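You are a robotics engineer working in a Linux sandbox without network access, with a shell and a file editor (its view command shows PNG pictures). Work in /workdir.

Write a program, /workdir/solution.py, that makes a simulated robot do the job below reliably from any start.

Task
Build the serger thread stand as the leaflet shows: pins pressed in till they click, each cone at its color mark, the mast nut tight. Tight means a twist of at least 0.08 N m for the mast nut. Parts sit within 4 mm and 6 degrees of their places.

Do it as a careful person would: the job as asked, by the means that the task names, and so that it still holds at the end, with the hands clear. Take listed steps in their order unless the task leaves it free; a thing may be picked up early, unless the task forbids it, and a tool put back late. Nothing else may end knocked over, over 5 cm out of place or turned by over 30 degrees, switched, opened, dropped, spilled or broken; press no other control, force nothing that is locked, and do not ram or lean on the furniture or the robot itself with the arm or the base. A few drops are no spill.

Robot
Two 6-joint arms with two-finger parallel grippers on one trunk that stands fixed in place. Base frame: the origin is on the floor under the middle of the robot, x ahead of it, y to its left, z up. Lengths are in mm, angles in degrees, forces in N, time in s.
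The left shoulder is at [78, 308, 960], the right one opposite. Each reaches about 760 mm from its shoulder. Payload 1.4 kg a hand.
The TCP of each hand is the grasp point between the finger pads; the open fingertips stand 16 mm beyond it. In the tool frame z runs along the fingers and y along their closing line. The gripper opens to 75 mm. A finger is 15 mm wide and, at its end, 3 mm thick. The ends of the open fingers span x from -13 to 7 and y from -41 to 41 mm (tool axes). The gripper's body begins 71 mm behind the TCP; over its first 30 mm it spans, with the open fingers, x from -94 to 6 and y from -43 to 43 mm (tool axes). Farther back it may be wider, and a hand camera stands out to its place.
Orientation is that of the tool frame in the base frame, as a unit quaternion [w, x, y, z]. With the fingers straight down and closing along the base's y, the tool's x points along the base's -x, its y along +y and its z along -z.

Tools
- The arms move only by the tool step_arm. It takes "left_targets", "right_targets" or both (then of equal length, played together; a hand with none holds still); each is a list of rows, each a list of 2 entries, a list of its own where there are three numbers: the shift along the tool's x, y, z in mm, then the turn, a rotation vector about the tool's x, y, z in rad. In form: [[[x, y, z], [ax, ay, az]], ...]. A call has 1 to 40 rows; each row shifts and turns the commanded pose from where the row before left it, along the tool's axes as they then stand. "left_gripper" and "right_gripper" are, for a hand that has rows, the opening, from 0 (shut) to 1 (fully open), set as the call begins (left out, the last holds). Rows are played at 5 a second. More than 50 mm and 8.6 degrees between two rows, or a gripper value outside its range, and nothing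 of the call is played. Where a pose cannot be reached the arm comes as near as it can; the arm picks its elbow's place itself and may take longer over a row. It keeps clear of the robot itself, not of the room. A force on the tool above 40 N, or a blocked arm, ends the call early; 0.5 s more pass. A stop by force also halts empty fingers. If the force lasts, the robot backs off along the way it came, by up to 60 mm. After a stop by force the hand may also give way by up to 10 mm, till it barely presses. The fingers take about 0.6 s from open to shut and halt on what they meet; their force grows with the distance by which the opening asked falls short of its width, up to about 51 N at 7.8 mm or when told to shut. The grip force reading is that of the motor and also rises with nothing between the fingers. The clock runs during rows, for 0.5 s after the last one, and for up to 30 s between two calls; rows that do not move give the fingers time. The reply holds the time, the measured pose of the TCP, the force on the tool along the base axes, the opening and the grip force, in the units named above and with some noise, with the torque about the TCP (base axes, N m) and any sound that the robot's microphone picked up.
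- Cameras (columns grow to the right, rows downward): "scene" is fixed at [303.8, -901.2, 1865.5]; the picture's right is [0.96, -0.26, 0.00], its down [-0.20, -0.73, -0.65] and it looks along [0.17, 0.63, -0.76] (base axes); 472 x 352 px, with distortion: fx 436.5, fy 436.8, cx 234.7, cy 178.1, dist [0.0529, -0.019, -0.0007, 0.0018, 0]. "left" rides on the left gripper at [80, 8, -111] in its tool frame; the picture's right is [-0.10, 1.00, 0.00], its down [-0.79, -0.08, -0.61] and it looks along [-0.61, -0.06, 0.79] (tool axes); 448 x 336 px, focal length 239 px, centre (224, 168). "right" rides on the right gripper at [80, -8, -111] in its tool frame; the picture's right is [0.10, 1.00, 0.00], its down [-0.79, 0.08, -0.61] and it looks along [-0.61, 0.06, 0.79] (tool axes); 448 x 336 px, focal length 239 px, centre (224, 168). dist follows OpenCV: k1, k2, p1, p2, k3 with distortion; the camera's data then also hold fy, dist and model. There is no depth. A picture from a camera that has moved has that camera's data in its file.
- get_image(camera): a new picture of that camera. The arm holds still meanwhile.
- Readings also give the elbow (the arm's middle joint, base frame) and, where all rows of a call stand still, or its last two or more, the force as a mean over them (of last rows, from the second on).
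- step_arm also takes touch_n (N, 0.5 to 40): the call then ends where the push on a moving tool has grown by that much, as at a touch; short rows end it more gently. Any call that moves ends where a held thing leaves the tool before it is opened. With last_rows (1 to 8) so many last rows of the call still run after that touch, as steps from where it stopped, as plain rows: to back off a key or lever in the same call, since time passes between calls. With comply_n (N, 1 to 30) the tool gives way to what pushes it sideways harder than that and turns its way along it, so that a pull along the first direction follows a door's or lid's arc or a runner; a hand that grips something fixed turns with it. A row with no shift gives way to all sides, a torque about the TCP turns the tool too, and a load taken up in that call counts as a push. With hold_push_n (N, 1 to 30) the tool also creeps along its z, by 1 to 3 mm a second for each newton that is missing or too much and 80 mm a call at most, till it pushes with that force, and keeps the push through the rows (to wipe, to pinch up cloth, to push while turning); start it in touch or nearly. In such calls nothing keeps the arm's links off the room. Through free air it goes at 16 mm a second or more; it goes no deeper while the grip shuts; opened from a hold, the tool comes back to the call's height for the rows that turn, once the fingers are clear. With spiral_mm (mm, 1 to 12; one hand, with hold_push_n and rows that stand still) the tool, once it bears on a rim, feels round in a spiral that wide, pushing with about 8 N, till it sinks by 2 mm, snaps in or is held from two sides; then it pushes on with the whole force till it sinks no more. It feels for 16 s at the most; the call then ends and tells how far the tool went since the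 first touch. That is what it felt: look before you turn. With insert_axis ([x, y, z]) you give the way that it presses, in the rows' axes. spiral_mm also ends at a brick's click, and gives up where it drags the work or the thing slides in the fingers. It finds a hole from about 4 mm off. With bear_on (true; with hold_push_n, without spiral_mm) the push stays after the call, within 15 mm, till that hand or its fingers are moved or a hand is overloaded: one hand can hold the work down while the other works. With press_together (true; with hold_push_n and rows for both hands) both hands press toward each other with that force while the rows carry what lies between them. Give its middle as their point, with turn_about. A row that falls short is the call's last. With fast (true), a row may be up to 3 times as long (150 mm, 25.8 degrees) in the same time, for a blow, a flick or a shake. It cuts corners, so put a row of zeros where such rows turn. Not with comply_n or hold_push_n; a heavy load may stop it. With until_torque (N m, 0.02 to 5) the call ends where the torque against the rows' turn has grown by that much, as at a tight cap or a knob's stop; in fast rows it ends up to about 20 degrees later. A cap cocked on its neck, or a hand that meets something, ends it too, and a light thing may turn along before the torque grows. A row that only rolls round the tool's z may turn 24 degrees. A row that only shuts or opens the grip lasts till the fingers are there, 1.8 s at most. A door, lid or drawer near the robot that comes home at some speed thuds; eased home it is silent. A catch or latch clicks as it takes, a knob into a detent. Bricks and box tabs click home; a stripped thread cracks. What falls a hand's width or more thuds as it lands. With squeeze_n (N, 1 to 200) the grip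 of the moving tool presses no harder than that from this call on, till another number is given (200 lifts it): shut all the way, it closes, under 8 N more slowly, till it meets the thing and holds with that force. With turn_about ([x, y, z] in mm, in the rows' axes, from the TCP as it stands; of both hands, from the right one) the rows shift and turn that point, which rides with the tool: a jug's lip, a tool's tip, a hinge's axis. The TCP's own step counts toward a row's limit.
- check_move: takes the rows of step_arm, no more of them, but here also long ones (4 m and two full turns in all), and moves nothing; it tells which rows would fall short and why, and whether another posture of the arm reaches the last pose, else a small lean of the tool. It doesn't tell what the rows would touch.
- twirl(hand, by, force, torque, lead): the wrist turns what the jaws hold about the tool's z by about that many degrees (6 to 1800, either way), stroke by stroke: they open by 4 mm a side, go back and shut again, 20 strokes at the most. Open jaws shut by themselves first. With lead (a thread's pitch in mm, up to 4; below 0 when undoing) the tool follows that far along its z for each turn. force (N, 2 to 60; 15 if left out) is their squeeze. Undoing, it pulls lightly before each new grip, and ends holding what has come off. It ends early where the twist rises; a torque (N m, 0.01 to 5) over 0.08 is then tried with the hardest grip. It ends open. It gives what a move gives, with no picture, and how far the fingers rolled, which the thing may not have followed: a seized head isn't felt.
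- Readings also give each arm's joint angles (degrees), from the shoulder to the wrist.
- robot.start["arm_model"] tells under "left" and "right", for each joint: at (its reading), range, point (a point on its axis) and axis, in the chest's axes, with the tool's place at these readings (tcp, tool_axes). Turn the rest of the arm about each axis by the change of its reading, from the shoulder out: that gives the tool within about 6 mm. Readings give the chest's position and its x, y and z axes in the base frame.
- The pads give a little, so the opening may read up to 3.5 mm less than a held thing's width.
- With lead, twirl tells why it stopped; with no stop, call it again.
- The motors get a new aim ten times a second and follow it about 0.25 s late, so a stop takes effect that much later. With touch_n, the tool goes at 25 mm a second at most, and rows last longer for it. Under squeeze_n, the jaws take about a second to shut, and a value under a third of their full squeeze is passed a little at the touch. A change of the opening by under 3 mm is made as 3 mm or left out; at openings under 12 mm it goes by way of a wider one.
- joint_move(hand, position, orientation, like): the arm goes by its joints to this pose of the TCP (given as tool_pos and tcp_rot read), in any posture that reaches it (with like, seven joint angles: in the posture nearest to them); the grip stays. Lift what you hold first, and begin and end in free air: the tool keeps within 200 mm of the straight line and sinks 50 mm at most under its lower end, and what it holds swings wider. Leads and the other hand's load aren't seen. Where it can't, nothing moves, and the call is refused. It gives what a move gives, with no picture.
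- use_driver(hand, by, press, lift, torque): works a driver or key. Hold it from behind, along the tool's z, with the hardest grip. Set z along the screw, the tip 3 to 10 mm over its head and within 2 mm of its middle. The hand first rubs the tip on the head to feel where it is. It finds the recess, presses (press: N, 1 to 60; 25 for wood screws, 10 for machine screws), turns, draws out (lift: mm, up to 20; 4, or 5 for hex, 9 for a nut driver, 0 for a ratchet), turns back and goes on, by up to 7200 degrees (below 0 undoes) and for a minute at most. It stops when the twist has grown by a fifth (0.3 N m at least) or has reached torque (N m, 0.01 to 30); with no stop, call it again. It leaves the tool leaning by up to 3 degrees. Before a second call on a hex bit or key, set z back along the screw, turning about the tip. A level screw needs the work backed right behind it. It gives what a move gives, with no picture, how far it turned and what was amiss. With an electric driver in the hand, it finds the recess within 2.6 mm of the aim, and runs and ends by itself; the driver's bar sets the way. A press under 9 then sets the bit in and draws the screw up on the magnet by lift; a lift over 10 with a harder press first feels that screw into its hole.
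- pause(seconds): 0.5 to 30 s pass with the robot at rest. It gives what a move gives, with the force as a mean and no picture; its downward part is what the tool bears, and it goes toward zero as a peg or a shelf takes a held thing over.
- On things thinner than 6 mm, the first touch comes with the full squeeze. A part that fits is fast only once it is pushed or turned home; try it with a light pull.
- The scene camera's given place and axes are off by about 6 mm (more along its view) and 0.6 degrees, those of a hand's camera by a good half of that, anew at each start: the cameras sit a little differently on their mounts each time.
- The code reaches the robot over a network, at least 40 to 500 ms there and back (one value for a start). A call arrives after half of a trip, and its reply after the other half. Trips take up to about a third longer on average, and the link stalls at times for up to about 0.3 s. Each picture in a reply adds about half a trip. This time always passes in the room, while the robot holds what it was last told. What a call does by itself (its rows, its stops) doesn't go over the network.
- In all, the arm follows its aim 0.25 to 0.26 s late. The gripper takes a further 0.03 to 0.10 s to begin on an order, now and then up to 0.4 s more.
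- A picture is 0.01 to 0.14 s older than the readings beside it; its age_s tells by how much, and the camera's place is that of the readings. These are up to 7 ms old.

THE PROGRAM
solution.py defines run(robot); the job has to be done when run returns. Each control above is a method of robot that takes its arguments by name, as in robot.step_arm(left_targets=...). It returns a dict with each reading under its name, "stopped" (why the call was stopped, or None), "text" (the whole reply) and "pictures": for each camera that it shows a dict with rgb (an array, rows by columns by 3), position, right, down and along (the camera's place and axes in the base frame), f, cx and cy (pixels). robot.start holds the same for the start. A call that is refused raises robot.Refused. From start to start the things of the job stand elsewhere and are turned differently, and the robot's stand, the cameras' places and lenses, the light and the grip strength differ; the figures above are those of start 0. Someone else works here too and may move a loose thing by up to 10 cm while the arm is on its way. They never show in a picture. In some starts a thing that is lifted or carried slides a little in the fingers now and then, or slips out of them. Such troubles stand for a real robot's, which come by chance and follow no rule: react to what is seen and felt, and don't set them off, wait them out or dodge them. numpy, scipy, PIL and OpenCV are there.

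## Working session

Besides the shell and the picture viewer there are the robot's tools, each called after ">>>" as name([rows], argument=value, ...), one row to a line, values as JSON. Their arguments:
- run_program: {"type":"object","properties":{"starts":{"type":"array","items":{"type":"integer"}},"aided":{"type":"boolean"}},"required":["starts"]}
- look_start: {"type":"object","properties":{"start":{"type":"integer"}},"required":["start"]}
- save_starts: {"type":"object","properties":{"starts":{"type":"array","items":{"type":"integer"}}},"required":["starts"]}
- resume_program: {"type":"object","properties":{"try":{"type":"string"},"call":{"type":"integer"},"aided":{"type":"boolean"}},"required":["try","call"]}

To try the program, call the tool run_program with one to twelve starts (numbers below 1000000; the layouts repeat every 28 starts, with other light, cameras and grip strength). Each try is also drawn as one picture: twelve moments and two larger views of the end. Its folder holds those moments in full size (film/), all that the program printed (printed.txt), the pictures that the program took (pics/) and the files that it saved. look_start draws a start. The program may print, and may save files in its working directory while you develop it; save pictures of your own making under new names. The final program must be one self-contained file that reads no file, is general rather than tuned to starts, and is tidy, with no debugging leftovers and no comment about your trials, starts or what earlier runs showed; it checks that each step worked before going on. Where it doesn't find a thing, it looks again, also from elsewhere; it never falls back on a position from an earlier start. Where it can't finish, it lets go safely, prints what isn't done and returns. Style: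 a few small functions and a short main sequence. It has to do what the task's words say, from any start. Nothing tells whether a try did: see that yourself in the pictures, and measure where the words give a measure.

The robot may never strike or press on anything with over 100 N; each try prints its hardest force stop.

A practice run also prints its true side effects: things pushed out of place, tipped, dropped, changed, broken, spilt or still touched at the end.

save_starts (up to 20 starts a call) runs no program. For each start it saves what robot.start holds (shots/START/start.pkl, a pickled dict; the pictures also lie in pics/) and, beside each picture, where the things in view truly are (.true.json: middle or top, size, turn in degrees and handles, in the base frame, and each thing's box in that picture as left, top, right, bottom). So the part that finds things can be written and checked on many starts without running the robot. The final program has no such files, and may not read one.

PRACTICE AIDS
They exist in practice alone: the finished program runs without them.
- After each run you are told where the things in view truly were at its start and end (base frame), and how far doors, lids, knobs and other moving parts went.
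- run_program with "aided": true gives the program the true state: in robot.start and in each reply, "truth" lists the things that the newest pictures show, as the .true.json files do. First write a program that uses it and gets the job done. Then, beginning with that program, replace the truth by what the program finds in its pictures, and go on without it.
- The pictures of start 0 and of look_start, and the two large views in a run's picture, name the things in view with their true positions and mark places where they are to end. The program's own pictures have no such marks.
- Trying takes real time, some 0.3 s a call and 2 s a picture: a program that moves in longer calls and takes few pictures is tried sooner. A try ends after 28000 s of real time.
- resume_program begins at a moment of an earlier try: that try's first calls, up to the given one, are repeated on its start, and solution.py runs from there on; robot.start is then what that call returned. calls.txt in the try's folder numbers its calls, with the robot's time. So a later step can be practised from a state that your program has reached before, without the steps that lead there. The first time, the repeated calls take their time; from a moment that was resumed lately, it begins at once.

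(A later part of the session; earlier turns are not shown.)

```bash
cd /workdir; cat src/c_map.py
```

```text
# ---------------------------------------------------------------- where things are: one Kalman filter

FOCAL, CENTRE = 239.1, np.array([223.5, 167.5])
COLOURS = {  # lowest and highest log(red / green), log(blue / green) and log(green)
    'pink': ((.1, -.1, 3.9), (.38, .16, 6)), 'wood': ((0, -.6, 4.3), (.35, -.16, 6)),
    'white': ((-.1, -.15, 4.7), (.1, .1, 6)), 'dark': ((-.15, -.25, 0), (.15, .18, 4.85)),
    'red': ((.55, -.2, 0), (9, .3, 6)), 'green': ((-9, -9, 0), (-.15, -.12, 6)),
    'blue': ((-9, .22, 0), (0, 9, 6)), 'yellow': ((-.1, -9, 4), (.35, -.6, 6)),
    'grey': ((-.12, -.2, 3.8), (.12, .15, 5.2)), None: ((9, 9, 9), (9, 9, 9))}
PAINT = {'mat': 'pink', 'base': 'white', 'holder': 'white', 'bar': 'white', 'nut': 'dark', 'pin': 'dark',
         'extension': 'dark', 'mast': 'grey'}


def adjoint(T):
    A = np.kron(np.eye(2), T[:3, :3])
    A[:3, 3:] = np.cross(T[:3, 3], T[:3, :3].T).T
    return A


def spread(mm, degrees):
    """A pose's covariance from standard deviations along and about its axes."""
    return np.diag(np.r_[np.ones(3) * mm, np.radians(np.ones(3) * degrees)] ** 2)


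def pixels(points):
    return points[..., :2] / np.maximum(points[..., 2:], 1) * FOCAL + CENTRE


def sample(maps, layers, uv):
    u, v = np.moveaxis((uv + .5).astype(int).clip(0, (447, 335)), -1, 0)
    return maps[layers, v, u]


class Body(Shape):
    """Something with an estimated pose in its parent's frame (the board's, if it has none)."""

    def __init__(self, world, kind, local, doubt, parent=None):
        super().__init__(SHAPES.get(kind, []))
        self.world, self.kind, self.local, self.parent = world, kind, local, parent
        self.slot = world.enrol(self, doubt)
        self.known, self.done, self.seen, self.match, self.colour = True, False, 0, 0, PAINT.get(kind)

    @property
    def pose(self):
        return self.local if self.parent is None else self.parent.pose @ self.local

    @property
    def layer(self):
        return list(COLOURS).index(self.colour)

    def put(self, pose, doubt, parent=None):
        self.parent, self.known = parent, True
        self.local = pose if parent is None else inv(parent.pose) @ pose
        cov = self.world.cov
        cov[self.slot], cov[:, self.slot] = 0, 0
        cov[self.slot, self.slot] = doubt

    def frozen(self):
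        copy = Shape(self.solids)
        copy.kind, copy.pose = self.kind, self.pose
        return copy

    def nudge(self, step):
        self.local = self.local @ twist(step)

    def effect(self):
        return np.eye(6)

    def sensitivity(self):
        """How the filter's variables move this body, as a twist in the board's frame."""
        G = np.zeros((6, len(self.world.cov))) if self.parent is None else self.parent.sensitivity()
        G[:, self.slot] += adjoint(self.pose) @ self.effect()
        return G


class Shot:
    """A hand camera's picture with its edges and colours. The grey gripper at its foot sets the white balance."""

    def __init__(self, rgb):
        self.rgb, self.pose = rgb, None
        smooth = cv2.GaussianBlur(rgb.astype(np.float32), (0, 0), .7)
        self.gx, self.gy = cv2.Sobel(smooth, -1, 1, 0, scale=1 / 8), cv2.Sobel(smooth, -1, 0, 1, scale=1 / 8)
        self.ridges = np.array([self.ridge(np.cos(a), np.sin(a)) for a in np.arange(8) * np.pi / 8])
        red, green, blue = np.moveaxis(np.log(smooth + 8), 2, 0)
        tones = np.dstack([red - green, blue - green, green])
        tones[..., :2] -= .7 * np.median(tones[-40:, 150:300, :2], axis=(0, 1))
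        self.colours = np.array([cv2.inRange(tones, *bounds) > 0 for bounds in COLOURS.values()], np.int8)

    def ridge(self, c, s):
        g = norm(self.gx * c + self.gy * s, axis=2) - norm(self.gy * c - self.gx * s, axis=2)
        return cv2.GaussianBlur(cv2.dilate(((g - 2) / 14).clip(0, 1).astype(np.float32), np.ones((2, 2))), (0, 0), 1)

    def support(self, uv, normals, layers, reach):
        """How strongly the picture shows edges near these pixels, with the colours of these layers on their inner side."""
        way = np.round(np.arctan2(normals[:, 1], normals[:, 0]) * 8 / np.pi).astype(int) % 8
        step = normals * (2 + reach * (np.arange(len(way)) % 3))[:, None]
        contrast = sample(self.colours, layers, uv - step) - sample(self.colours, layers, uv + step)
        return sample(self.ridges, way, uv) + min(.3 + .1 * reach, 1) * contrast

    def offsets(self, uv, normals, reach):
        """The distance along each normal to the likeliest edge, and that edge's weight."""
        steps = np.arange(-reach - .5, reach + .6, .5)
        at = (uv[:, None] + steps[:, None] * normals[:, None]).astype(np.float32)
        gx, gy = (cv2.remap(g, at, None, cv2.INTER_LINEAR) for g in (self.gx, self.gy))
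        c, s = normals.T[:, :, None, None]
        across, along = norm(gx * c + gy * s, axis=2), norm(gy * c - gx * s, axis=2)
        mid = across[:, 1:-1]
        peaks = (mid >= across[:, :-2]) & (mid > across[:, 2:]) & (mid > 1.5 * along[:, 1:-1]) & (mid > 3.5)
        score = peaks * np.sqrt(mid) * np.exp(-.5 * (steps[1:-1] / (.6 * reach)) ** 2)
        i, j = np.arange(len(uv)), score.argmax(1)
        before, top, after = across[i, j], across[i, j + 1], across[i, j + 2]
        return (steps[j + 1] + .25 * (before - after) / np.minimum(before - 2 * top + after, -1e-6),
                (score[i, j] > 0) * np.minimum(top / 14, 1))


def outline(body, T):
    """A body's edge samples that show from a camera (T: body to camera): points, image normals, weights."""
    eye, edges = inv(T)[:3, 3], body.edges
    rays = unit(eye - edges[:, :3])
    a, b = (rays * edges[:, 6:9]).sum(1), (rays * edges[:, 9:]).sum(1)
    crease = ((edges[:, 6:9] * edges[:, 9:]).sum(1) < .85) & (body.kind != 'fingers')
    seen = apply(T, edges[:, :3])
    edges = edges[((a * b < 0) | crease & (a > 0)) & (seen[:, 2] > 25) & (abs(pixels(seen) - CENTRE) < CENTRE - 4).all(1)]
    for solid in body.solids:
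        edges = edges[~solid.hides(eye, edges[:, :3], -.25)]
    uv, along, inward = (pixels(apply(T, edges[:, :3] + d)) for d in (0, edges[:, 3:6], .01 * (body.middle - edges[:, :3])))
    normals = unit((along - uv)[:, ::-1] * (1, -1))
    normals[(normals * (inward - uv)).sum(1) > 0] *= -1
    return edges[:, :3], normals, np.minimum(norm(along - uv, axis=1) / 2.5, 1)


def jacobian(T, points, normals):
    """How a twist of a body moves its points along their image normals."""
    seen = apply(T, points)
    z = seen[:, 2:]
    g = FOCAL / z * np.c_[normals, -(normals * seen[:, :2]).sum(1, keepdims=True) / z] @ T[:3, :3]
    return np.c_[g, np.cross(points, g)]


def covered(eye, points, bodies):
    """Which points these bodies hide from the eye."""
    hidden = np.zeros(len(points), bool)
    for body in bodies:
        if body.kind not in ('mat', 'ground', 'leaflet') and len(points):
            back = inv(body.pose)
            origin, ends = apply(back, [eye])[0], apply(back, points)
            with np.errstate(all='ignore'):
                a, b = (body.low - 4 - origin) / (ends - origin), (body.high + 4 - origin) / (ends - origin)
            near = np.flatnonzero(np.minimum(a, b).max(1).clip(0) < np.maximum(a, b).min(1).clip(None, 1))
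            for solid in body.solids if len(near) else ():
                hidden[near] |= solid.hides(origin, ends[near], 2 if body.kind == 'hand' else -.25)
    return hidden


class World:
    """All bodies and the joint covariance of their poses."""

    def __init__(self):
        self.bodies, self.cov, self.random = [], np.zeros((0, 0)), np.random.default_rng(0)

    def enrol(self, body, doubt):
        n = len(self.cov)
        self.bodies.append(body)
        self.cov = np.pad(self.cov, (0, len(doubt)))
        self.cov[n:, n:] = doubt
        return slice(n, len(self.cov))

    def nudge(self, step):
        for body in self.bodies:
            if step[body.slot].any():
                body.nudge(step[body.slot])

    def present(self):
        return [b for b in self.bodies if b.known and b.solids]

    def visible(self, camera, body, others=None):
        """The samples of a body's outline that no other body hides from a camera at this pose."""
        points, normals, weights = outline(body, inv(camera) @ body.pose)
        if body.kind == 'fingers':
            keep = (points[:, 2] > -58) & (points[:, 0] > -42)
        else:
            keep = ~covered(camera[:3, 3], apply(body.pose, points), [b for b in others or self.present() if b is not body])
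        return points[keep], normals[keep], weights[keep], np.full(keep.sum(), body.layer)

    def climb(self, doubt, sights, count=1500):
        """The twist that fits outlines best to pictures, by ever closer draws from this doubt, and its score.
        Each sight is a shot, the pose for its camera and the samples that show in it."""
        root, best, size = np.linalg.cholesky(doubt), np.zeros((1, 6)), 1.3
        blur = max(norm(jacobian(*sight[1:4]) @ root, axis=1).mean() for sight in sights)
        while True:
            draws = np.vstack([best, best[self.random.integers(len(best), size=count)] + size * self.random.normal(size=(count, 6))])
            twists, score = draws @ root.T, 0
            for shot, T, *samples in sights:
                some = self.random.permutation(len(samples[0]))[:200 // len(sights) + 20]
                points, normals, weights, layers = (a[some] for a in samples)
                moved = points + twists[:, None, :3] + np.cross(twists[:, None, 3:], points)
                support = shot.support(pixels(apply(T, moved)), normals, layers, .4 * size * blur)
                score += support @ weights / weights.sum() * samples[2].sum() / sum(s[4].sum() for s in sights)
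            order = np.argsort(.004 * (draws ** 2).sum(1) - score)[:12]
            best, size = draws[order], size * .55
            if size * blur < .3:
                return root @ best[0], score[order[0]]

    def seek(self, shot, camera, bodies):
        """The step of the filter's variables that brings these bodies, as one, near their edges in the picture."""
        first, samples = bodies[0], [self.visible(camera.pose, b) for b in bodies]
        points = np.vstack([apply(inv(first.pose) @ b.pose, s[0]) for b, s in zip(bodies, samples)])
        normals, weights, layers = (np.concatenate([s[k] for s in samples]) for k in (1, 2, 3))
        if weights.sum() < 8:
            return np.zeros(len(self.cov))
        G = adjoint(inv(first.pose)) @ (first.sensitivity() - camera.sensitivity())
        doubt = G @ self.cov @ G.T + spread(.05, .01)
        best = self.climb(doubt, [(shot, inv(camera.pose) @ first.pose, points, normals, weights, layers)])[0]
        return self.cov @ G.T @ np.linalg.solve(doubt, best)

    def fit(self, shot, camera, bodies, total, reaches):
        """Draws the bodies' outlines onto the picture's edges; total is the step from the prior so far."""
        size = len(self.cov)
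        for reach in reaches:
            rows, eye = [], camera.sensitivity()
            for body in bodies:
                points, normals, weights, _ = self.visible(camera.pose, body)
                body.seen, body.match = weights.sum(), 0
                if body.seen > 4:
                    T = inv(camera.pose) @ body.pose
                    rows.append((body, adjoint(inv(body.pose)) @ (body.sensitivity() - eye), jacobian(T, points, normals),
                                 weights, *shot.offsets(pixels(apply(T, points)), normals, reach)))
            step, H = np.zeros(size), np.zeros((size, size))
            for _ in range(3):
                H, g = np.zeros((size, size)), np.zeros(size)
                for body, G, J, weights, offsets, strength in rows:
                    miss = offsets - J @ (G @ step)
                    JW = J.T * (2 * weights * strength / (1 + (miss / (.3 * reach)) ** 2) ** 2)
                    damp = G.T @ inv(np.eye(6) + JW @ J @ spread(.15, .02))
                    H, g = H + damp @ JW @ J @ G, g + damp @ JW @ offsets
                    body.match = weights @ ((abs(miss) < .9) & (strength > 0)) / weights.sum()
                step = np.linalg.solve(np.eye(size) + self.cov @ H, self.cov @ g - total)
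            self.nudge(step)
            total += step
        return H

    def update(self, shot, camera, anchors, loose):
        """Takes in a picture: first the camera by the bodies that stay put, then the loose ones.
        Returns whether it fits them; if not, nothing changes."""
        saved, prior = [dict(vars(b)) for b in self.bodies], self.cov
        total = self.seek(shot, camera, anchors)
        self.nudge(total)
        H = self.fit(shot, camera, anchors, total, (4, 3, 2))
        self.cov = np.linalg.solve(np.eye(len(H)) + prior @ H, prior)
        for body in loose:
            step = self.seek(shot, camera, [body])
            self.nudge(step)
            total += step
        self.cov = prior
        H = self.fit(shot, camera, anchors + loose, total, (3, 2, 2, 1.5))
        if sum(b.seen * (b.match - .45) for b in anchors) < -10:
            for body, state in zip(self.bodies, saved):
                vars(body).update(state)
            return False
        self.cov = np.linalg.solve(np.eye(len(H)) + prior @ H, prior)
        self.cov = (self.cov + self.cov.T) / 2
        shot.pose, shot.hands = camera.pose, [arm.frozen() for arm in self.arms]
        return True
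```

```bash
cd /workdir; cat src/d_arm.py src/e_plan.py
```

```text
# ---------------------------------------------------------------- arms

LAG = np.array([.17, .4, .35, .3, .22, .18])  # degrees by which friction holds each joint back
GIVE = np.degrees(1 / np.array([80, 80, 80, 10, 10, 10])) + .07  # degrees by which a joint yields to 1 N m
FOREARM = np.array([(0, 0, 0, 42.), (40, 0, 0, 40), (-60, 0, 0, 36), (-120, 0, 0, 36)])


class Trouble(Exception):
    """A step did not work."""


def between(a, b, mm=40., degrees=7.):
    """Poses along the straight way from a to b, without a."""
    v = untwist(inv(a) @ b)
    n = int(max(norm(v[:3]) / mm, np.degrees(norm(v[3:])) / degrees)) + 1
    return [a @ twist(v * k / n) for k in range(1, n + 1)]


class Arm(Body):
    """An arm and its tool. The filter learns how the true tool differs from the readings."""

    def __init__(self, world, robot, trunk, name):
        self.robot, self.name, self.side = robot, name, 1 if name == 'left' else -1
        self.root = shift(60, 300 * self.side, 960)
        sizes = np.r_[[3] * 3, [.03] * 3, [1] * 5, [.15] * 5, .15, .08, .06, .08, .1, .1, .1]
        super().__init__(world, 'hand', shift(), np.diag(sizes ** 2), trunk)
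        self.error, self.jitter = np.zeros(len(sizes)), sizes[-6:]
        self.q, self.way, self.load, self.opening = None, np.zeros(6), None, None
        along, right = unit(np.array([-80, -8. * self.side, 104])), unit(np.array([-8. * self.side, 80, 0]))
        mount = shift(80, 8 * self.side, -111)
        mount[:3, :3] = np.c_[right, np.cross(along, right), along]
        self.camera = Body(world, 'camera', mount, adjoint(inv(mount)) @ spread((3.5, 2.5, 4), .06)
                           @ adjoint(inv(mount)).T + spread(0, .2), self)
        self.read(robot.start)
        self.aim, self.last, self.trim, self.lead = None, self.q, np.zeros(6), np.zeros(6)

    def read(self, reply):
        w, x, y, z = reply[self.name + '_tcp_rot']
        self.reading = twist(np.r_[reply[self.name + '_tool_pos'], Rotation.from_quat([x, y, z, w]).as_rotvec()])
        self.force, self.joints = np.array(reply[self.name + '_contact_force']), reply[self.name + '_joint angles']
        self.torque, q = reply[self.name + '_wrist_torque'], solve(self.root, self.reading)[0]
        if self.q is not None:
            self.way = (self.way + (q - self.q) / .2).clip(-1, 1)
            keep, cov = np.ones(len(self.world.cov)), self.world.cov
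            last = np.arange(self.slot.stop - 6, self.slot.stop)
            keep[last] = np.exp(-norm(q - self.q) / 3)
            cov *= np.outer(keep, keep)
            cov[last, last] += (1 - keep[last] ** 2) * self.jitter ** 2
            self.error *= keep[self.slot]
        self.q, self.features = q, self.error_model(q, self.way)
        self.nudge(0)
        opening = reply[self.name + '_opening']
        if self.opening is None or abs(opening - self.opening) > .5:
            self.opening = opening
            Shape.__init__(self, hand(opening))

    def error_model(self, q, way):
        """The tool's twist for each error: its seat, joint offsets, sag, the first joint's play, jitter."""
        *frames, tool = links(self.root, q)
        places, axes = joint_axes(frames)
        J = np.radians(np.c_[np.cross(axes, tool[:3, 3] - places) @ tool[:3, :3], axes @ tool[:3, :3]].T)
        masses = [((places[1] + places[2]) / 2, 1, 1), ((places[2] + places[3]) / 2, 1, 2), (places[3], .4, 2),
                  (places[4], .4, 3), ((places[5] + tool[:3, 3]) / 2, .7, 5)]
        loads = [sum(m * np.cross(c - places[i], (0, 0, -.0098)) @ axes[i] for c, m, j in masses if j >= i) for i in range(6)]
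        return np.c_[np.eye(6), J[:, :5], (J * loads)[:, :5], J[:, 0] * way[0], J]

    def levers(self, q, point):
        """The joint torques (N m) with which the arm pushes a point of the board down with 1 N."""
        places, axes = joint_axes(links(self.parent.pose @ self.root, q))
        return (axes * np.cross(point - places, (0, 0, -.001))).sum(-1)

    def effect(self):
        return self.features

    def nudge(self, step):
        self.error = self.error + step
        self.local = self.reading @ twist(self.features @ self.error)

    def rough(self, T):
        """Joint angles and their room for tool poses on the board, with the error as it is now."""
        return solve(self.root, inv(self.parent.pose) @ T @ inv(self.local) @ self.reading)

    def angles(self, T, way=np.zeros(6)):
        """The joint readings at which the true tool is at T."""
        q = self.rough(T)[0]
        return solve(self.root, inv(self.parent.pose) @ T @ inv(twist(self.error_model(q, way) @ self.error)))[0]

    def call(self, tool, **arguments):
        reply = getattr(self.robot, tool)(**arguments)
        for arm in self.world.arms:
            arm.read(reply)
        return reply

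    def step(self, rows, opening=None, **options):
        """Plays rows (twists). After a stop the commanded pose is no longer known."""
        if opening is not None:
            options[self.name + '_gripper'] = float(np.clip(opening / 75, 0, 1))
        options[self.name + '_targets'] = [[[float(v) for v in row[:3]], [float(v) for v in row[3:]]] for row in rows]
        reply = self.call('step_arm', **options)
        if reply['stopped']:
            self.aim = None
            raise Trouble('the %s arm was stopped: %s' % (self.name, reply['stopped']))
        if self.aim is not None:
            self.aim = functools.reduce(np.matmul, map(twist, rows), self.aim)
        return reply['text']

    def sync(self):
        """Makes the commanded pose known."""
        if self.aim is None:
            aim = self.reading
            x, y, z, w = Rotation.from_matrix(aim[:3, :3]).as_quat()
            self.call('joint_move', hand=self.name, position=aim[:3, 3].tolist(), orientation=[w, x, y, z], like=self.joints)
            self.aim = aim

    def play(self, qs):
        """Commands these joint angles one after the other; returns the replies' text."""
        self.sync()
        poses = [self.aim]
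        for q in qs:
            poses += between(poses[-1], links(self.root, q)[-1])
        rows = [untwist(inv(a) @ b) for a, b in zip(poses, poses[1:])]
        return ' '.join(self.step(rows[k:k + 40]) for k in range(0, len(rows), 40))

    def follow(self, poses, force=0., point=(0, 0, 0)):
        """Takes the tool through these poses, pushing a point down with this force and easing off at the end. The
        joints are soft and stick, so each is led by its friction and by what it will yield."""
        qs, commands = [self.angles(T, self.lead) for T in poses], []
        qs += qs[-1:] * (4 if force else 0)
        for q, push in zip(qs, np.interp(range(len(qs)), (-1, 3, len(qs) - 5, len(qs) - 2), (0, force, force, 0))):
            self.lead, self.last = (self.lead + (q - self.last) / .15).clip(-1, 1), q
            commands.append(q + self.trim + LAG * self.lead + GIVE * push * self.levers(q, np.array(point)))
        return self.play(commands)

    def line(self, T, mm=12.):
        self.last = self.q
        self.follow(between(self.pose, T, mm))

    def settle(self, T, within=1.):
        for _ in range(3):
            if norm((T - self.pose)[:3, 3]) < within:
                break
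            miss = self.angles(T, self.way) - self.q
            way = np.where(abs(miss) > .06, np.sign(miss), self.way)
            self.play([solve(self.root, self.aim)[0] + miss + .7 * LAG * (way - self.way)])

    def approach(self, T, point, within=.9):
        """Brings a point of the tool down to its place. Each joint comes from the same side every time, so that its
        friction repeats and the error that is left can be trimmed away."""
        down = self.angles(T) - self.angles(shift(z=7) @ T)
        self.lead = np.where(down > -.1, 1., -1.)
        self.last, run = self.angles(T, self.lead), self.lead * np.maximum(abs(down), .5)
        for _ in range(3):
            self.play(self.last + self.trim + np.outer((-1, -1, 1, 1, 1), self.lead * LAG) - np.outer((1, 1, .6, .25, 0), run))
            self.trim = self.trim + .55 * (self.last - self.q)
            if norm((apply(T, [point]) - apply(self.pose, [point]))[0] * (1, 1, .3)) < within:
                break

    def grip(self, opening, squeeze=200):
        self.step(np.zeros((3, 6)), opening, squeeze_n=squeeze)

    def outline(self, q, opening):
        """Balls around the hand, the forearm and the load for joint angles q (..., 6), and the tool's poses."""
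        frames = links(self.parent.pose @ self.root, q)
        tool = frames[6] @ inv(self.reading) @ self.local
        return np.concatenate([carried(tool, hand_balls(opening, self.side)), carried(frames[3], FOREARM)], -2), tool

    def obstacles(self, *ignored):
        return [b for b in self.world.present() if b is not self and b.parent is not self and b not in ignored]

    def free(self, a, b, margin):
        """Whether the joints can go straight from a to b, no nearer to anything than the margin or than the ends are."""
        balls, tool = self.outline(np.linspace(a, b, int(abs(b - a).max() / 2.5) + 2), self.opening)
        if self.load:
            balls = np.concatenate([balls, carried(tool @ self.load.local, self.load.balls())], -2)
        way = np.r_[0, norm(np.diff(tool[:, :3, 3], axis=0), axis=1).cumsum()]
        for body in self.obstacles():
            gaps = body.gaps(balls)
            if (gaps < np.minimum(margin, np.minimum(gaps[0] + .15 * way, gaps[-1] + .15 * (way[-1] - way)) - .5)).any():
                return False
        return True

    def route(self, goal, margin=20):
        """Joint angles that lead to the goal without touching anything."""
        if self.free(self.q, goal, margin):
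            return [goal]
        random, ends = self.world.random, links(self.root, np.array([self.q, goal]))[-1]
        for attempt in range(300):
            size = 30 + attempt
            lifted = shift(*(random.normal(size=(3, 2)) * size * .4 + [[-.3 * size], [0], [size]])) @ ends
            vias = (solve(self.root, lifted)[0] + random.normal(size=(2, 6)) * size * .08).clip(LIMITS[0] + 6, LIMITS[1] - 6)
            vias[:, 2] = vias[:, 2].clip(-55, 80)
            for path in ([vias.mean(0)], list(vias)):
                stops = [self.q, *path, goal]
                if all(self.free(a, b, margin * (1 - attempt / 500)) for a, b in zip(stops, stops[1:])):
                    return stops[1:]
        raise Trouble('no free way for the %s arm' % self.name)

    def travel(self, T):
        self.sync()
        stops = [self.q] + self.route(self.angles(T))
        qs = np.vstack([np.linspace(a, b, int(abs(b - a).max() / 4.5) + 2)[1:] for a, b in zip(stops, stops[1:])])
        qs[-1] += LAG * (stops[-1] - stops[-2]).clip(-1, 1)
        self.play(qs)

    def park(self):
        T = self.parent.pose @ shift(290, 450 * self.side, 1000) @ turn('y', -15) @ DOWN
        if norm((T - self.pose)[:3, 3]) > 30:
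            self.travel(T)

    def snap(self):
        return Shot(self.robot.get_image(camera=self.name)['pictures'][self.name]['rgb'])

    @property
    def other(self):
        return self.world.arms[self.side > 0]


# ---------------------------------------------------------------- grasps and plans

# For each kind: the turn about its axis that leaves it the same, and where to grip it (place, width, cost).
GRIPS = {
    'pin': (15, [(shift(z=74), 11.4, 0), (shift(z=50), 11.4, .1), (shift(z=26), 11.4, .15)]),
    'holder': (15, [(shift(z=20), 39, 0)]),
    'cone': (15, [(shift(z=72), 46, 0), (shift(z=38), 52, .1), (shift(z=14), 55, .2)]),
    'mast': (90, [(shift(z=z), 18.6, cost) for z, cost in ((97, .03), (80, 0), (45, .1))]),
    'extension': (90, [(shift(z=82), 19.4, 0), (shift(z=40), 11.8, .1), (shift(z=15), 11.8, .15)]),
    'bar': (180, [(shift(0, y, 6) @ way, width, abs(y) / 600) for y in (-97, -32, 32, 97)
                  for way, width in ((turn('z', 90), 20.2), (turn('x', 90), 12), (turn('x', -90), 12))]),
    'nut': (15, [(shift(z=10), 27, 0)]),
}
SPARE = 22  # by how much the fingers open wider than a part
Grasp = namedtuple('Grasp', 'arm tool width')
Plan = namedtuple('Plan', 'score first second meeting')


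def spins(kind):
    return turn('z', np.arange(0, 360, GRIPS[kind][0]))


@functools.lru_cache(None)
def grasps(kind):
    """All tool poses in a part's frame (spin, variant), and each variant's width and cost."""
    table, part = [], Shape(SHAPES[kind])
    for (place, width, cost), back in itertools.product(GRIPS[kind][1], (0, 6, 11)):
        tools = place @ turn('y', np.arange(0, 360, 6)) @ shift(z=-back)
        gaps = part.gaps(carried(tools, np.vstack([hand_balls(width + 2, 0), (70, 0, -98, 40)])))
        table += [(tool, width, cost + back / 80) for tool in tools[gaps > 0]]
    tools, widths, costs = map(np.array, zip(*table))
    return spins(kind)[:, None] @ tools, widths, costs


def rate(arm, tools, widths, rise, part, force=0):
    """How well an arm can work at these tool poses, come to them, rise and press: up to 1; below 0 it can't."""
    q, room = arm.rough(np.array([tools, tools @ shift(z=-45), shift(z=rise) @ tools]))
    room, score = room.min(0), np.full(tools.shape[:-2], -1.)
    obstacles = [b for b in arm.obstacles(part, arm.other) if b.kind != 'leaflet']
    for width in np.unique(widths):
        some = (room > 2) & (widths == width)
        if some.any():
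            gap = clearance(arm.outline(q[:, some], min(width + SPARE, 75))[0], obstacles).min(0)
            score[some] = np.where(gap > 1, np.minimum(room[some] / 12, 1) * np.minimum(.5 + gap / 14, 1), -1)
    across = (-arm.side * apply(inv(arm.parent.pose), tools[..., None, :3, 3])[..., 0, 1]).clip(0)
    ease = 1 - .0015 * abs(q[0, ..., 4:]).sum(-1) - across / 2000 - .15 * (1 + tools[..., 2, 2])
    if force:
        ease *= np.minimum(strength(arm, q[0], tools[..., None, :3, 3]) / force, 1) ** 2
    return np.where(score > 0, score * ease, -1)


def strength(arm, q, point):
    """The downward force that the wrist can keep up without being taken for blocked."""
    torques = arm.levers(q, point)
    spare = np.where(torques > 0, LIMITS[1] - q, q - LIMITS[0]) / GIVE
    return (np.minimum(spare, 3.7) / (abs(torques) + 1e-6))[..., 3:].min(-1)


def ratings(part, pose, rise, force=0):
    """For both arms: the score of every grasp of the part at this pose."""
    tools, widths, costs = grasps(part.kind)
    return [rate(arm, pose @ tools, widths, rise, part, force) * (1 - costs) for arm in part.world.arms]


def plan_direct(part, here, there):
    tools, widths, _ = grasps(part.kind)
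    for arm, a, b in zip(part.world.arms, here, there):
        scores = a.clip(0) * b.max(0).clip(0)
        spin, k = np.unravel_index(scores.argmax(), scores.shape)
        yield Plan(np.sqrt(scores.max()), Grasp(arm, tools[spin, k], widths[k]), None, None)


def meeting(first, second, part):
    """A pose in the air at which both hands reach their grasps of the part, and how well they do."""
    world = part.world
    poses = shift(*world.random.uniform((280, -100, 930), (480, 100, 1100), (1200, 3)).T)
    poses[:, :3, :3] = Rotation.from_quat(world.random.normal(size=(1200, 4))).as_matrix()
    poses = world.trunk.pose @ poses @ shift(*-part.middle)
    reached = [g.arm.rough(np.array([poses @ g.tool, poses @ g.tool @ shift(z=-60)])) for g in (first, second)]
    score = np.min([room.min(0) for _, room in reached], axis=0).clip(None, 25) / 25 - poses[:, 2, 3] / 2000
    for k in np.argsort(-score)[:8]:
        balls = np.vstack([g.arm.outline(q[0, k], 75)[0] for g, (q, _) in zip((first, second), reached)])
        if clearance(np.vstack([balls, carried(poses[k], part.balls())]), first.arm.obstacles(part, second.arm)) > 19:
            return score[k], poses[k]
    return -1, None


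def plan_handover(part, here, there):
    tools, widths, _ = grasps(part.kind)
    random, wide = part.world.random, min(widths.max() + SPARE, 75)
    swept = Shape(hand(widths.min()) + fingers(wide))
    for giver, a, b in zip(part.world.arms, here, there[::-1]):
        if min(a.max(), b.max()) <= 0:
            continue
        i, j = (random.choice(np.flatnonzero(s.max(0) > 0), 2500) for s in (a, b))
        firsts, seconds = tools[a.argmax(0)[i], i], tools[random.integers(len(tools), size=2500), j]
        apart = shift(z=np.array([[0], [0], [45]])) @ inv(firsts) @ seconds @ shift(z=np.array([[0], [-45], [0]]))
        gap = swept.gaps(carried(apart, np.vstack([hand_balls(w, -giver.side) for w in (widths.min(), wide)]))).min(0)
        scores = np.sqrt(a.max(0)[i] * b.max(0)[j]) * np.minimum(.3 + gap / 15, 1) * (gap > 1)
        for k in np.argsort(-scores)[:30]:
            if scores[k] > 0:
                first, second = Grasp(giver, firsts[k], widths[i[k]]), Grasp(giver.other, seconds[k], widths[j[k]])
                ease, pose = meeting(first, second, part)
                yield Plan(.7 * scores[k] * min(ease + .3, 1), first, second, pose)


def plan(part, here, there, enough=.45):
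    """The best way to take a part from one place to another, with one hand or from hand to hand."""
    best = max(plan_direct(part, here, there), key=lambda p: p.score)
    if best.score < enough:
        best = max([best, *plan_handover(part, here, there)], key=lambda p: p.score)
    return best


def rests(part):
    """Free places on the mat, between the arms, where a part can be put down."""
    world, lies = part.world, part.kind in ('pin', 'mast', 'extension')
    middle = world.trunk.pose[:2, 3] + (400, 0)
    others = [b for b in world.present() if b is not part and b.kind not in ('mat', 'ground', 'hand')]
    spots = grid(np.arange(-140, 141, 10), np.arange(-380, 381, 20))
    poses = shift(*spots.T) @ (shift(z=part.high[0]) @ turn('x', 90) if lies else shift()) @ shift(z=-part.middle[2] * lies)
    gaps = clearance(carried(poses, part.balls() + (0, 0, 0, 20)), others)
    costs = np.where(gaps > -5, norm(spots - middle, axis=1) - 5 * gaps, np.inf)
    for _ in range(6):
        k = costs.argmin()
        if costs[k] < np.inf:
            yield poses[k]
        costs[norm(spots - spots[k], axis=1) < 70] = np.inf


def plan_relay(part, here, there):
    """The best place to put a part down on its way, and the plan to get it there."""
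    options = [(0, None, None)]
    for rest in rests(part):
        middle = ratings(part, rest, 30)
        second = plan(part, middle, there)
        if second.score > options[-1][0]:
            first = plan(part, here, middle)
            options = sorted(options + [(min(first.score, second.score), first, rest)], key=lambda o: o[0])
        if options[-1][0] > .5:
            break
    return options[-1]
```

```bash
cd /workdir; cat src/f_do.py
```

```text
# ---------------------------------------------------------------- handling

# How a part goes on: how far above its seat it meets its mate, the sink that proves that it is in, the force
# for feeling that, the greatest force for pressing it home, and by how many degrees it is turned to and fro.
Fit = namedtuple('Fit', 'rim sink probe press yaw')
FITS = {'pin': Fit(12, 2.5, 7, 34, 0), 'holder': Fit(80, 8, 2, 4, 0), 'cone': Fit(76, 8, 2, 5, 0),
        'mast': Fit(22, 7, 4, 12, 2), 'extension': Fit(20, 7, 4, 12, 2), 'bar': Fit(22, 7, 2, 8, 3),
        'nut': Fit(4, 2, 2, 3, 8)}


def look(arm, *loose):
    """Takes a picture and updates the map. What the fingers hold may have slid between them."""
    world, shot = arm.world, arm.snap()
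    held = [a.load for a in world.arms if a.load]
    for part in held:
        A = adjoint(inv(part.local))
        world.cov[part.slot, part.slot] += A @ spread((1.2, .1, 1.2), (.2, 1.5, .2)) @ A.T
    for part in set(loose) & set(world.parts) - set(held):
        world.cov[part.slot, part.slot] += spread(.3, .4)
    loose = list(dict.fromkeys([*held, *loose]))
    world.update(shot, arm.camera, [b for b in world.fixed + world.parts if b.known and b not in loose], loose)
    return shot


def seize(grasp, part):
    """Closes in on a part, looking on the way, and grips it."""
    arm = grasp.arm
    arm.grip(min(grasp.width + SPARE, 75))
    arm.travel(part.pose @ grasp.tool @ shift(z=-55))
    for back in (20, 0):
        look(arm, part)
        arm.line(part.pose @ grasp.tool @ shift(z=-back))
        arm.settle(part.pose @ grasp.tool @ shift(z=-back))
    look(arm, part)
    arm.settle(part.pose @ grasp.tool, 1.5)
    arm.grip(0)
    if abs(arm.opening + 1 - grasp.width) > 4.5:
        raise Trouble('missed the ' + part.kind)


def hold(arm, part):
    part.put(part.pose, spread(1.2, 1.5), arm)
    arm.load = part


def let_go(arm):
    arm.grip(min(arm.opening + SPARE, 75))
    arm.load, arm.trim = None, np.zeros(6)
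    arm.line(arm.pose @ shift(z=-50))


def fetch(part, how):
    """Picks a part up and, if the plan says so, hands it over. Returns the arm that holds it."""
    arm = how.first.arm
    arm.other.park()
    seize(how.first, part)
    hold(arm, part)
    arm.line(shift(z=35) @ arm.pose, 7)
    look(arm)
    if how.second:
        arm.travel(how.meeting @ inv(part.local))
        look(arm)
        seize(how.second, part)
        hold(arm.other, part)
        let_go(arm)
        arm.park()
        arm = arm.other
        look(arm)
    return arm


def best_spin(arm, pose, rise, force=0):
    """Of the poses that are the same for the held part, the one that suits the arm best."""
    part = arm.load
    poses = pose @ spins(part.kind)
    scores = rate(arm, poses @ inv(part.local), np.full(len(poses), arm.opening), rise, part, force)
    if scores.max() <= 0:
        raise Trouble('cannot bring the %s to its place' % part.kind)
    return inv(pose) @ poses[scores.argmax()]


class Mating:
    """The moves that put a held part onto or into its host."""

    def __init__(self, arm, host, seat):
        self.arm, self.part, self.host, self.fit = arm, arm.load, host, FITS[arm.load.kind]
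        self.seat, self.offset = seat @ best_spin(arm, host.pose @ seat, self.fit.rim + 10, self.fit.press), (0, 0)

    def tool(self, height, lean=(0, 0, 0)):
        rim = self.host.pose @ self.seat @ shift(*self.offset, self.fit.rim)
        return rim @ twist(np.r_[0, 0, 0, np.radians(lean)]) @ shift(z=height - self.fit.rim) @ inv(self.part.local)

    def height(self):
        return (inv(self.host.pose @ self.seat) @ self.part.pose)[2, 3]

    def stray(self, mm):
        self.offset = self.arm.world.random.normal(size=2).clip(-2, 2) * mm

    def hover(self):
        self.arm.approach(self.tool(self.fit.rim + 4), self.part.local[:3, 3])

    def push(self, heights, force, rock=0.):
        """Pushes the part to these heights, rocking it by some degrees."""
        a = np.arange(len(heights)) * np.pi / 3
        leans = np.c_[np.cos(a), np.sin(a), self.fit.yaw * np.sin(a * .75)] * rock
        leans[-1] = 0
        point = (self.host.pose @ self.seat)[:3, 3] + (0, 0, self.fit.rim)
        force = min(force, strength(self.arm, self.arm.rough(self.tool(0))[0], point))
        return self.arm.follow([self.tool(h, lean) for h, lean in zip(heights, leans)], force, point)

    def engage(self):
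        """Feels for the hole at the spot that the camera gives, then around it."""
        rim, sink = self.fit.rim, self.fit.sink
        self.arm.travel(self.tool(rim + 25))
        look(self.arm, self.host)
        self.arm.line(self.tool(rim + 12))
        for k in range(24):
            self.stray(min(.25 * k, 1.8))
            if k % 3 == 0:
                self.hover()
                look(self.arm, self.host)
            self.hover()
            self.push(rim + np.array([2, 0, -2]), 0)
            self.push(np.linspace(rim - 2, rim - sink - 4, 10), self.fit.probe, .7)
            if self.height() < rim - sink:
                return
        raise Trouble('the %s does not go on' % self.part.kind)

    def lower(self):
        """Slides the part down, easing it off and aside where it catches, and presses until it clicks or is home."""
        for k in range(25):
            before = self.height()
            if before < 9.5:
                break
            self.push(np.linspace(before, max(before - 18, 0), 9), self.fit.probe, .5)
            if self.height() > before - 2:
                self.stray(1.2)
                self.push([self.height() + 3] * 5 + [self.height() + 1, self.height() - 1], 0)
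        for force in np.r_[np.arange(10, self.fit.press, 5), [self.fit.press] * 3]:
            text = self.push([max(self.height() - 4, 0)] * 14, force, 1.2)
            if 'snap' in text or self.part.kind != 'pin' and self.height() < 2.5:
                return
        raise Trouble('the %s does not go home' % self.part.kind)


def put_down(arm, rest):
    part = arm.load
    rest = rest @ best_spin(arm, rest, 30)
    arm.travel(shift(z=30) @ rest @ inv(part.local))
    look(arm)
    arm.line(shift(z=12) @ rest @ inv(part.local))
    arm.approach(shift(z=5) @ rest @ inv(part.local), part.local[:3, 3], 1.5)
    arm.follow([shift(z=z) @ rest @ inv(part.local) for z in (3, 1, 0, -1, -2, -2)], 1, rest[:3, 3])
    part.put(rest, spread((3, 3, .5), 2))
    let_go(arm)
    look(arm, part)


def bring(parts, goal):
    """Gets the handiest of these parts into a hand that can take it to the goal."""
    fit = FITS[parts[0].kind]
    there = ratings(parts[0], goal, fit.rim + 10, fit.press)
    options = [(part, ratings(part, part.pose, 30)) for part in parts]
    part, here = max(options, key=lambda o: max(p.score for p in plan_direct(*o, there)) + .2 * np.max(o[1]))
    how = plan(part, here, there)
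    if how.score < .6 and (how.score < .3 or part.kind in ('holder', 'cone')):
        score, first, rest = plan_relay(part, here, there)
        if score > how.score + .12:
            put_down(fetch(part, first), rest)
            how = plan(part, ratings(part, part.pose, 30), there)
    if how.score <= 0:
        raise Trouble('cannot reach the ' + part.kind)
    return fetch(part, how)


def install(parts, host, seat):
    arm = bring(parts, host.pose @ seat)
    part, mating = arm.load, Mating(arm, host, seat)
    mating.engage()
    mating.lower()
    part.put(host.pose @ mating.seat, spread(.7, .7))
    let_go(arm)
    look(arm, part)
    part.done = True
    return part


def heading(T):
    """By how many degrees a bar is turned from the board's y."""
    return (np.degrees(np.arctan2(T[1, 0], T[0, 0])) + 90) % 180 - 90


def plan_strokes(nut, seat):
    """The grasp that turns the nut farthest in one go, at the start of its stroke, and the stroke's angle."""
    tools, widths, _ = grasps('nut')
    options = []
    for arm, scores in zip(nut.world.arms, ratings(nut, seat, 12)):
        worst = scores
        for steps in range(1, 9):
            worst = np.minimum(worst, np.roll(scores, steps, 0))
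            spin, k = np.unravel_index(worst.argmax(), worst.shape)
            options.append((worst.max() * steps ** .7, Grasp(arm, tools[spin, k], widths[k]), steps * GRIPS['nut'][0]))
    score, grasp, angle = max(options, key=lambda o: o[0])
    if score <= 0:
        raise Trouble('cannot reach the nut to turn it')
    return grasp, angle


def look_at_top(arm, nut, bar):
    """The mast has play: it sways and turns with the nut."""
    for part, doubt in ((nut, spread(1.2, .5)), (bar, spread((1.5, 1.5, .3), (.7, .7, 3)))):
        arm.world.cov[part.slot, part.slot] += doubt
    look(arm, nut, bar)


def tighten(nut, bar):
    """Screws the nut down in strokes until its twist has risen twice, and sets the bar straight again."""
    seat = shift(*bar.pose[:3, 3]) @ shift(z=bar.high[2])
    (arm, grasp, _), angle = plan_strokes(nut, seat)
    arm.other.park()
    arm.grip(27 + SPARE)
    arm.travel(seat @ shift(z=12) @ grasp @ shift(z=-45))
    look_at_top(arm, nut, bar)
    arm.line(seat @ shift(z=14) @ grasp)
    twists, tight = [], 0
    for k in range(int(11 * 360 / angle)):
        height = np.clip(nut.pose[2, 3] - seat[2, 3], 0, 7)
        tool = lambda degrees, rise=0: seat @ turn('z', degrees) @ shift(z=height + rise) @ grasp
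        arm.approach(tool(0), inv(grasp)[:3, 3], 1.5)
        arm.grip(0, 25)
        if arm.opening < 22:
            raise Trouble('missed the nut')
        with contextlib.suppress(Trouble):
            arm.follow(tool(np.linspace(0, -angle, angle // 5 + 1)), 2, seat[:3, 3])
        twists.append(arm.torque[2])
        tight = tight + 1 if height < 1.2 and twists[-1] > np.median(twists[:8]) + .08 else 0
        end = -angle
        for _ in range(3 * (tight > 1)):
            look_at_top(arm, nut, bar)
            end += np.clip(-1.5 - heading(bar.pose), 0, 8)
            arm.follow([tool(end)] * 2)
        arm.grip(27 + SPARE)
        arm.follow(tool(np.linspace(end, 0, angle // 6), 9))
        if k % 2 == 0 or tight > 1:
            look_at_top(arm, nut, bar)
        if tight > 1 and abs(heading(bar.pose) + 1.5) < 3:
            arm.trim = np.zeros(6)
            arm.line(arm.pose @ shift(z=-50))
            return
    raise Trouble('the nut does not get tight')
```

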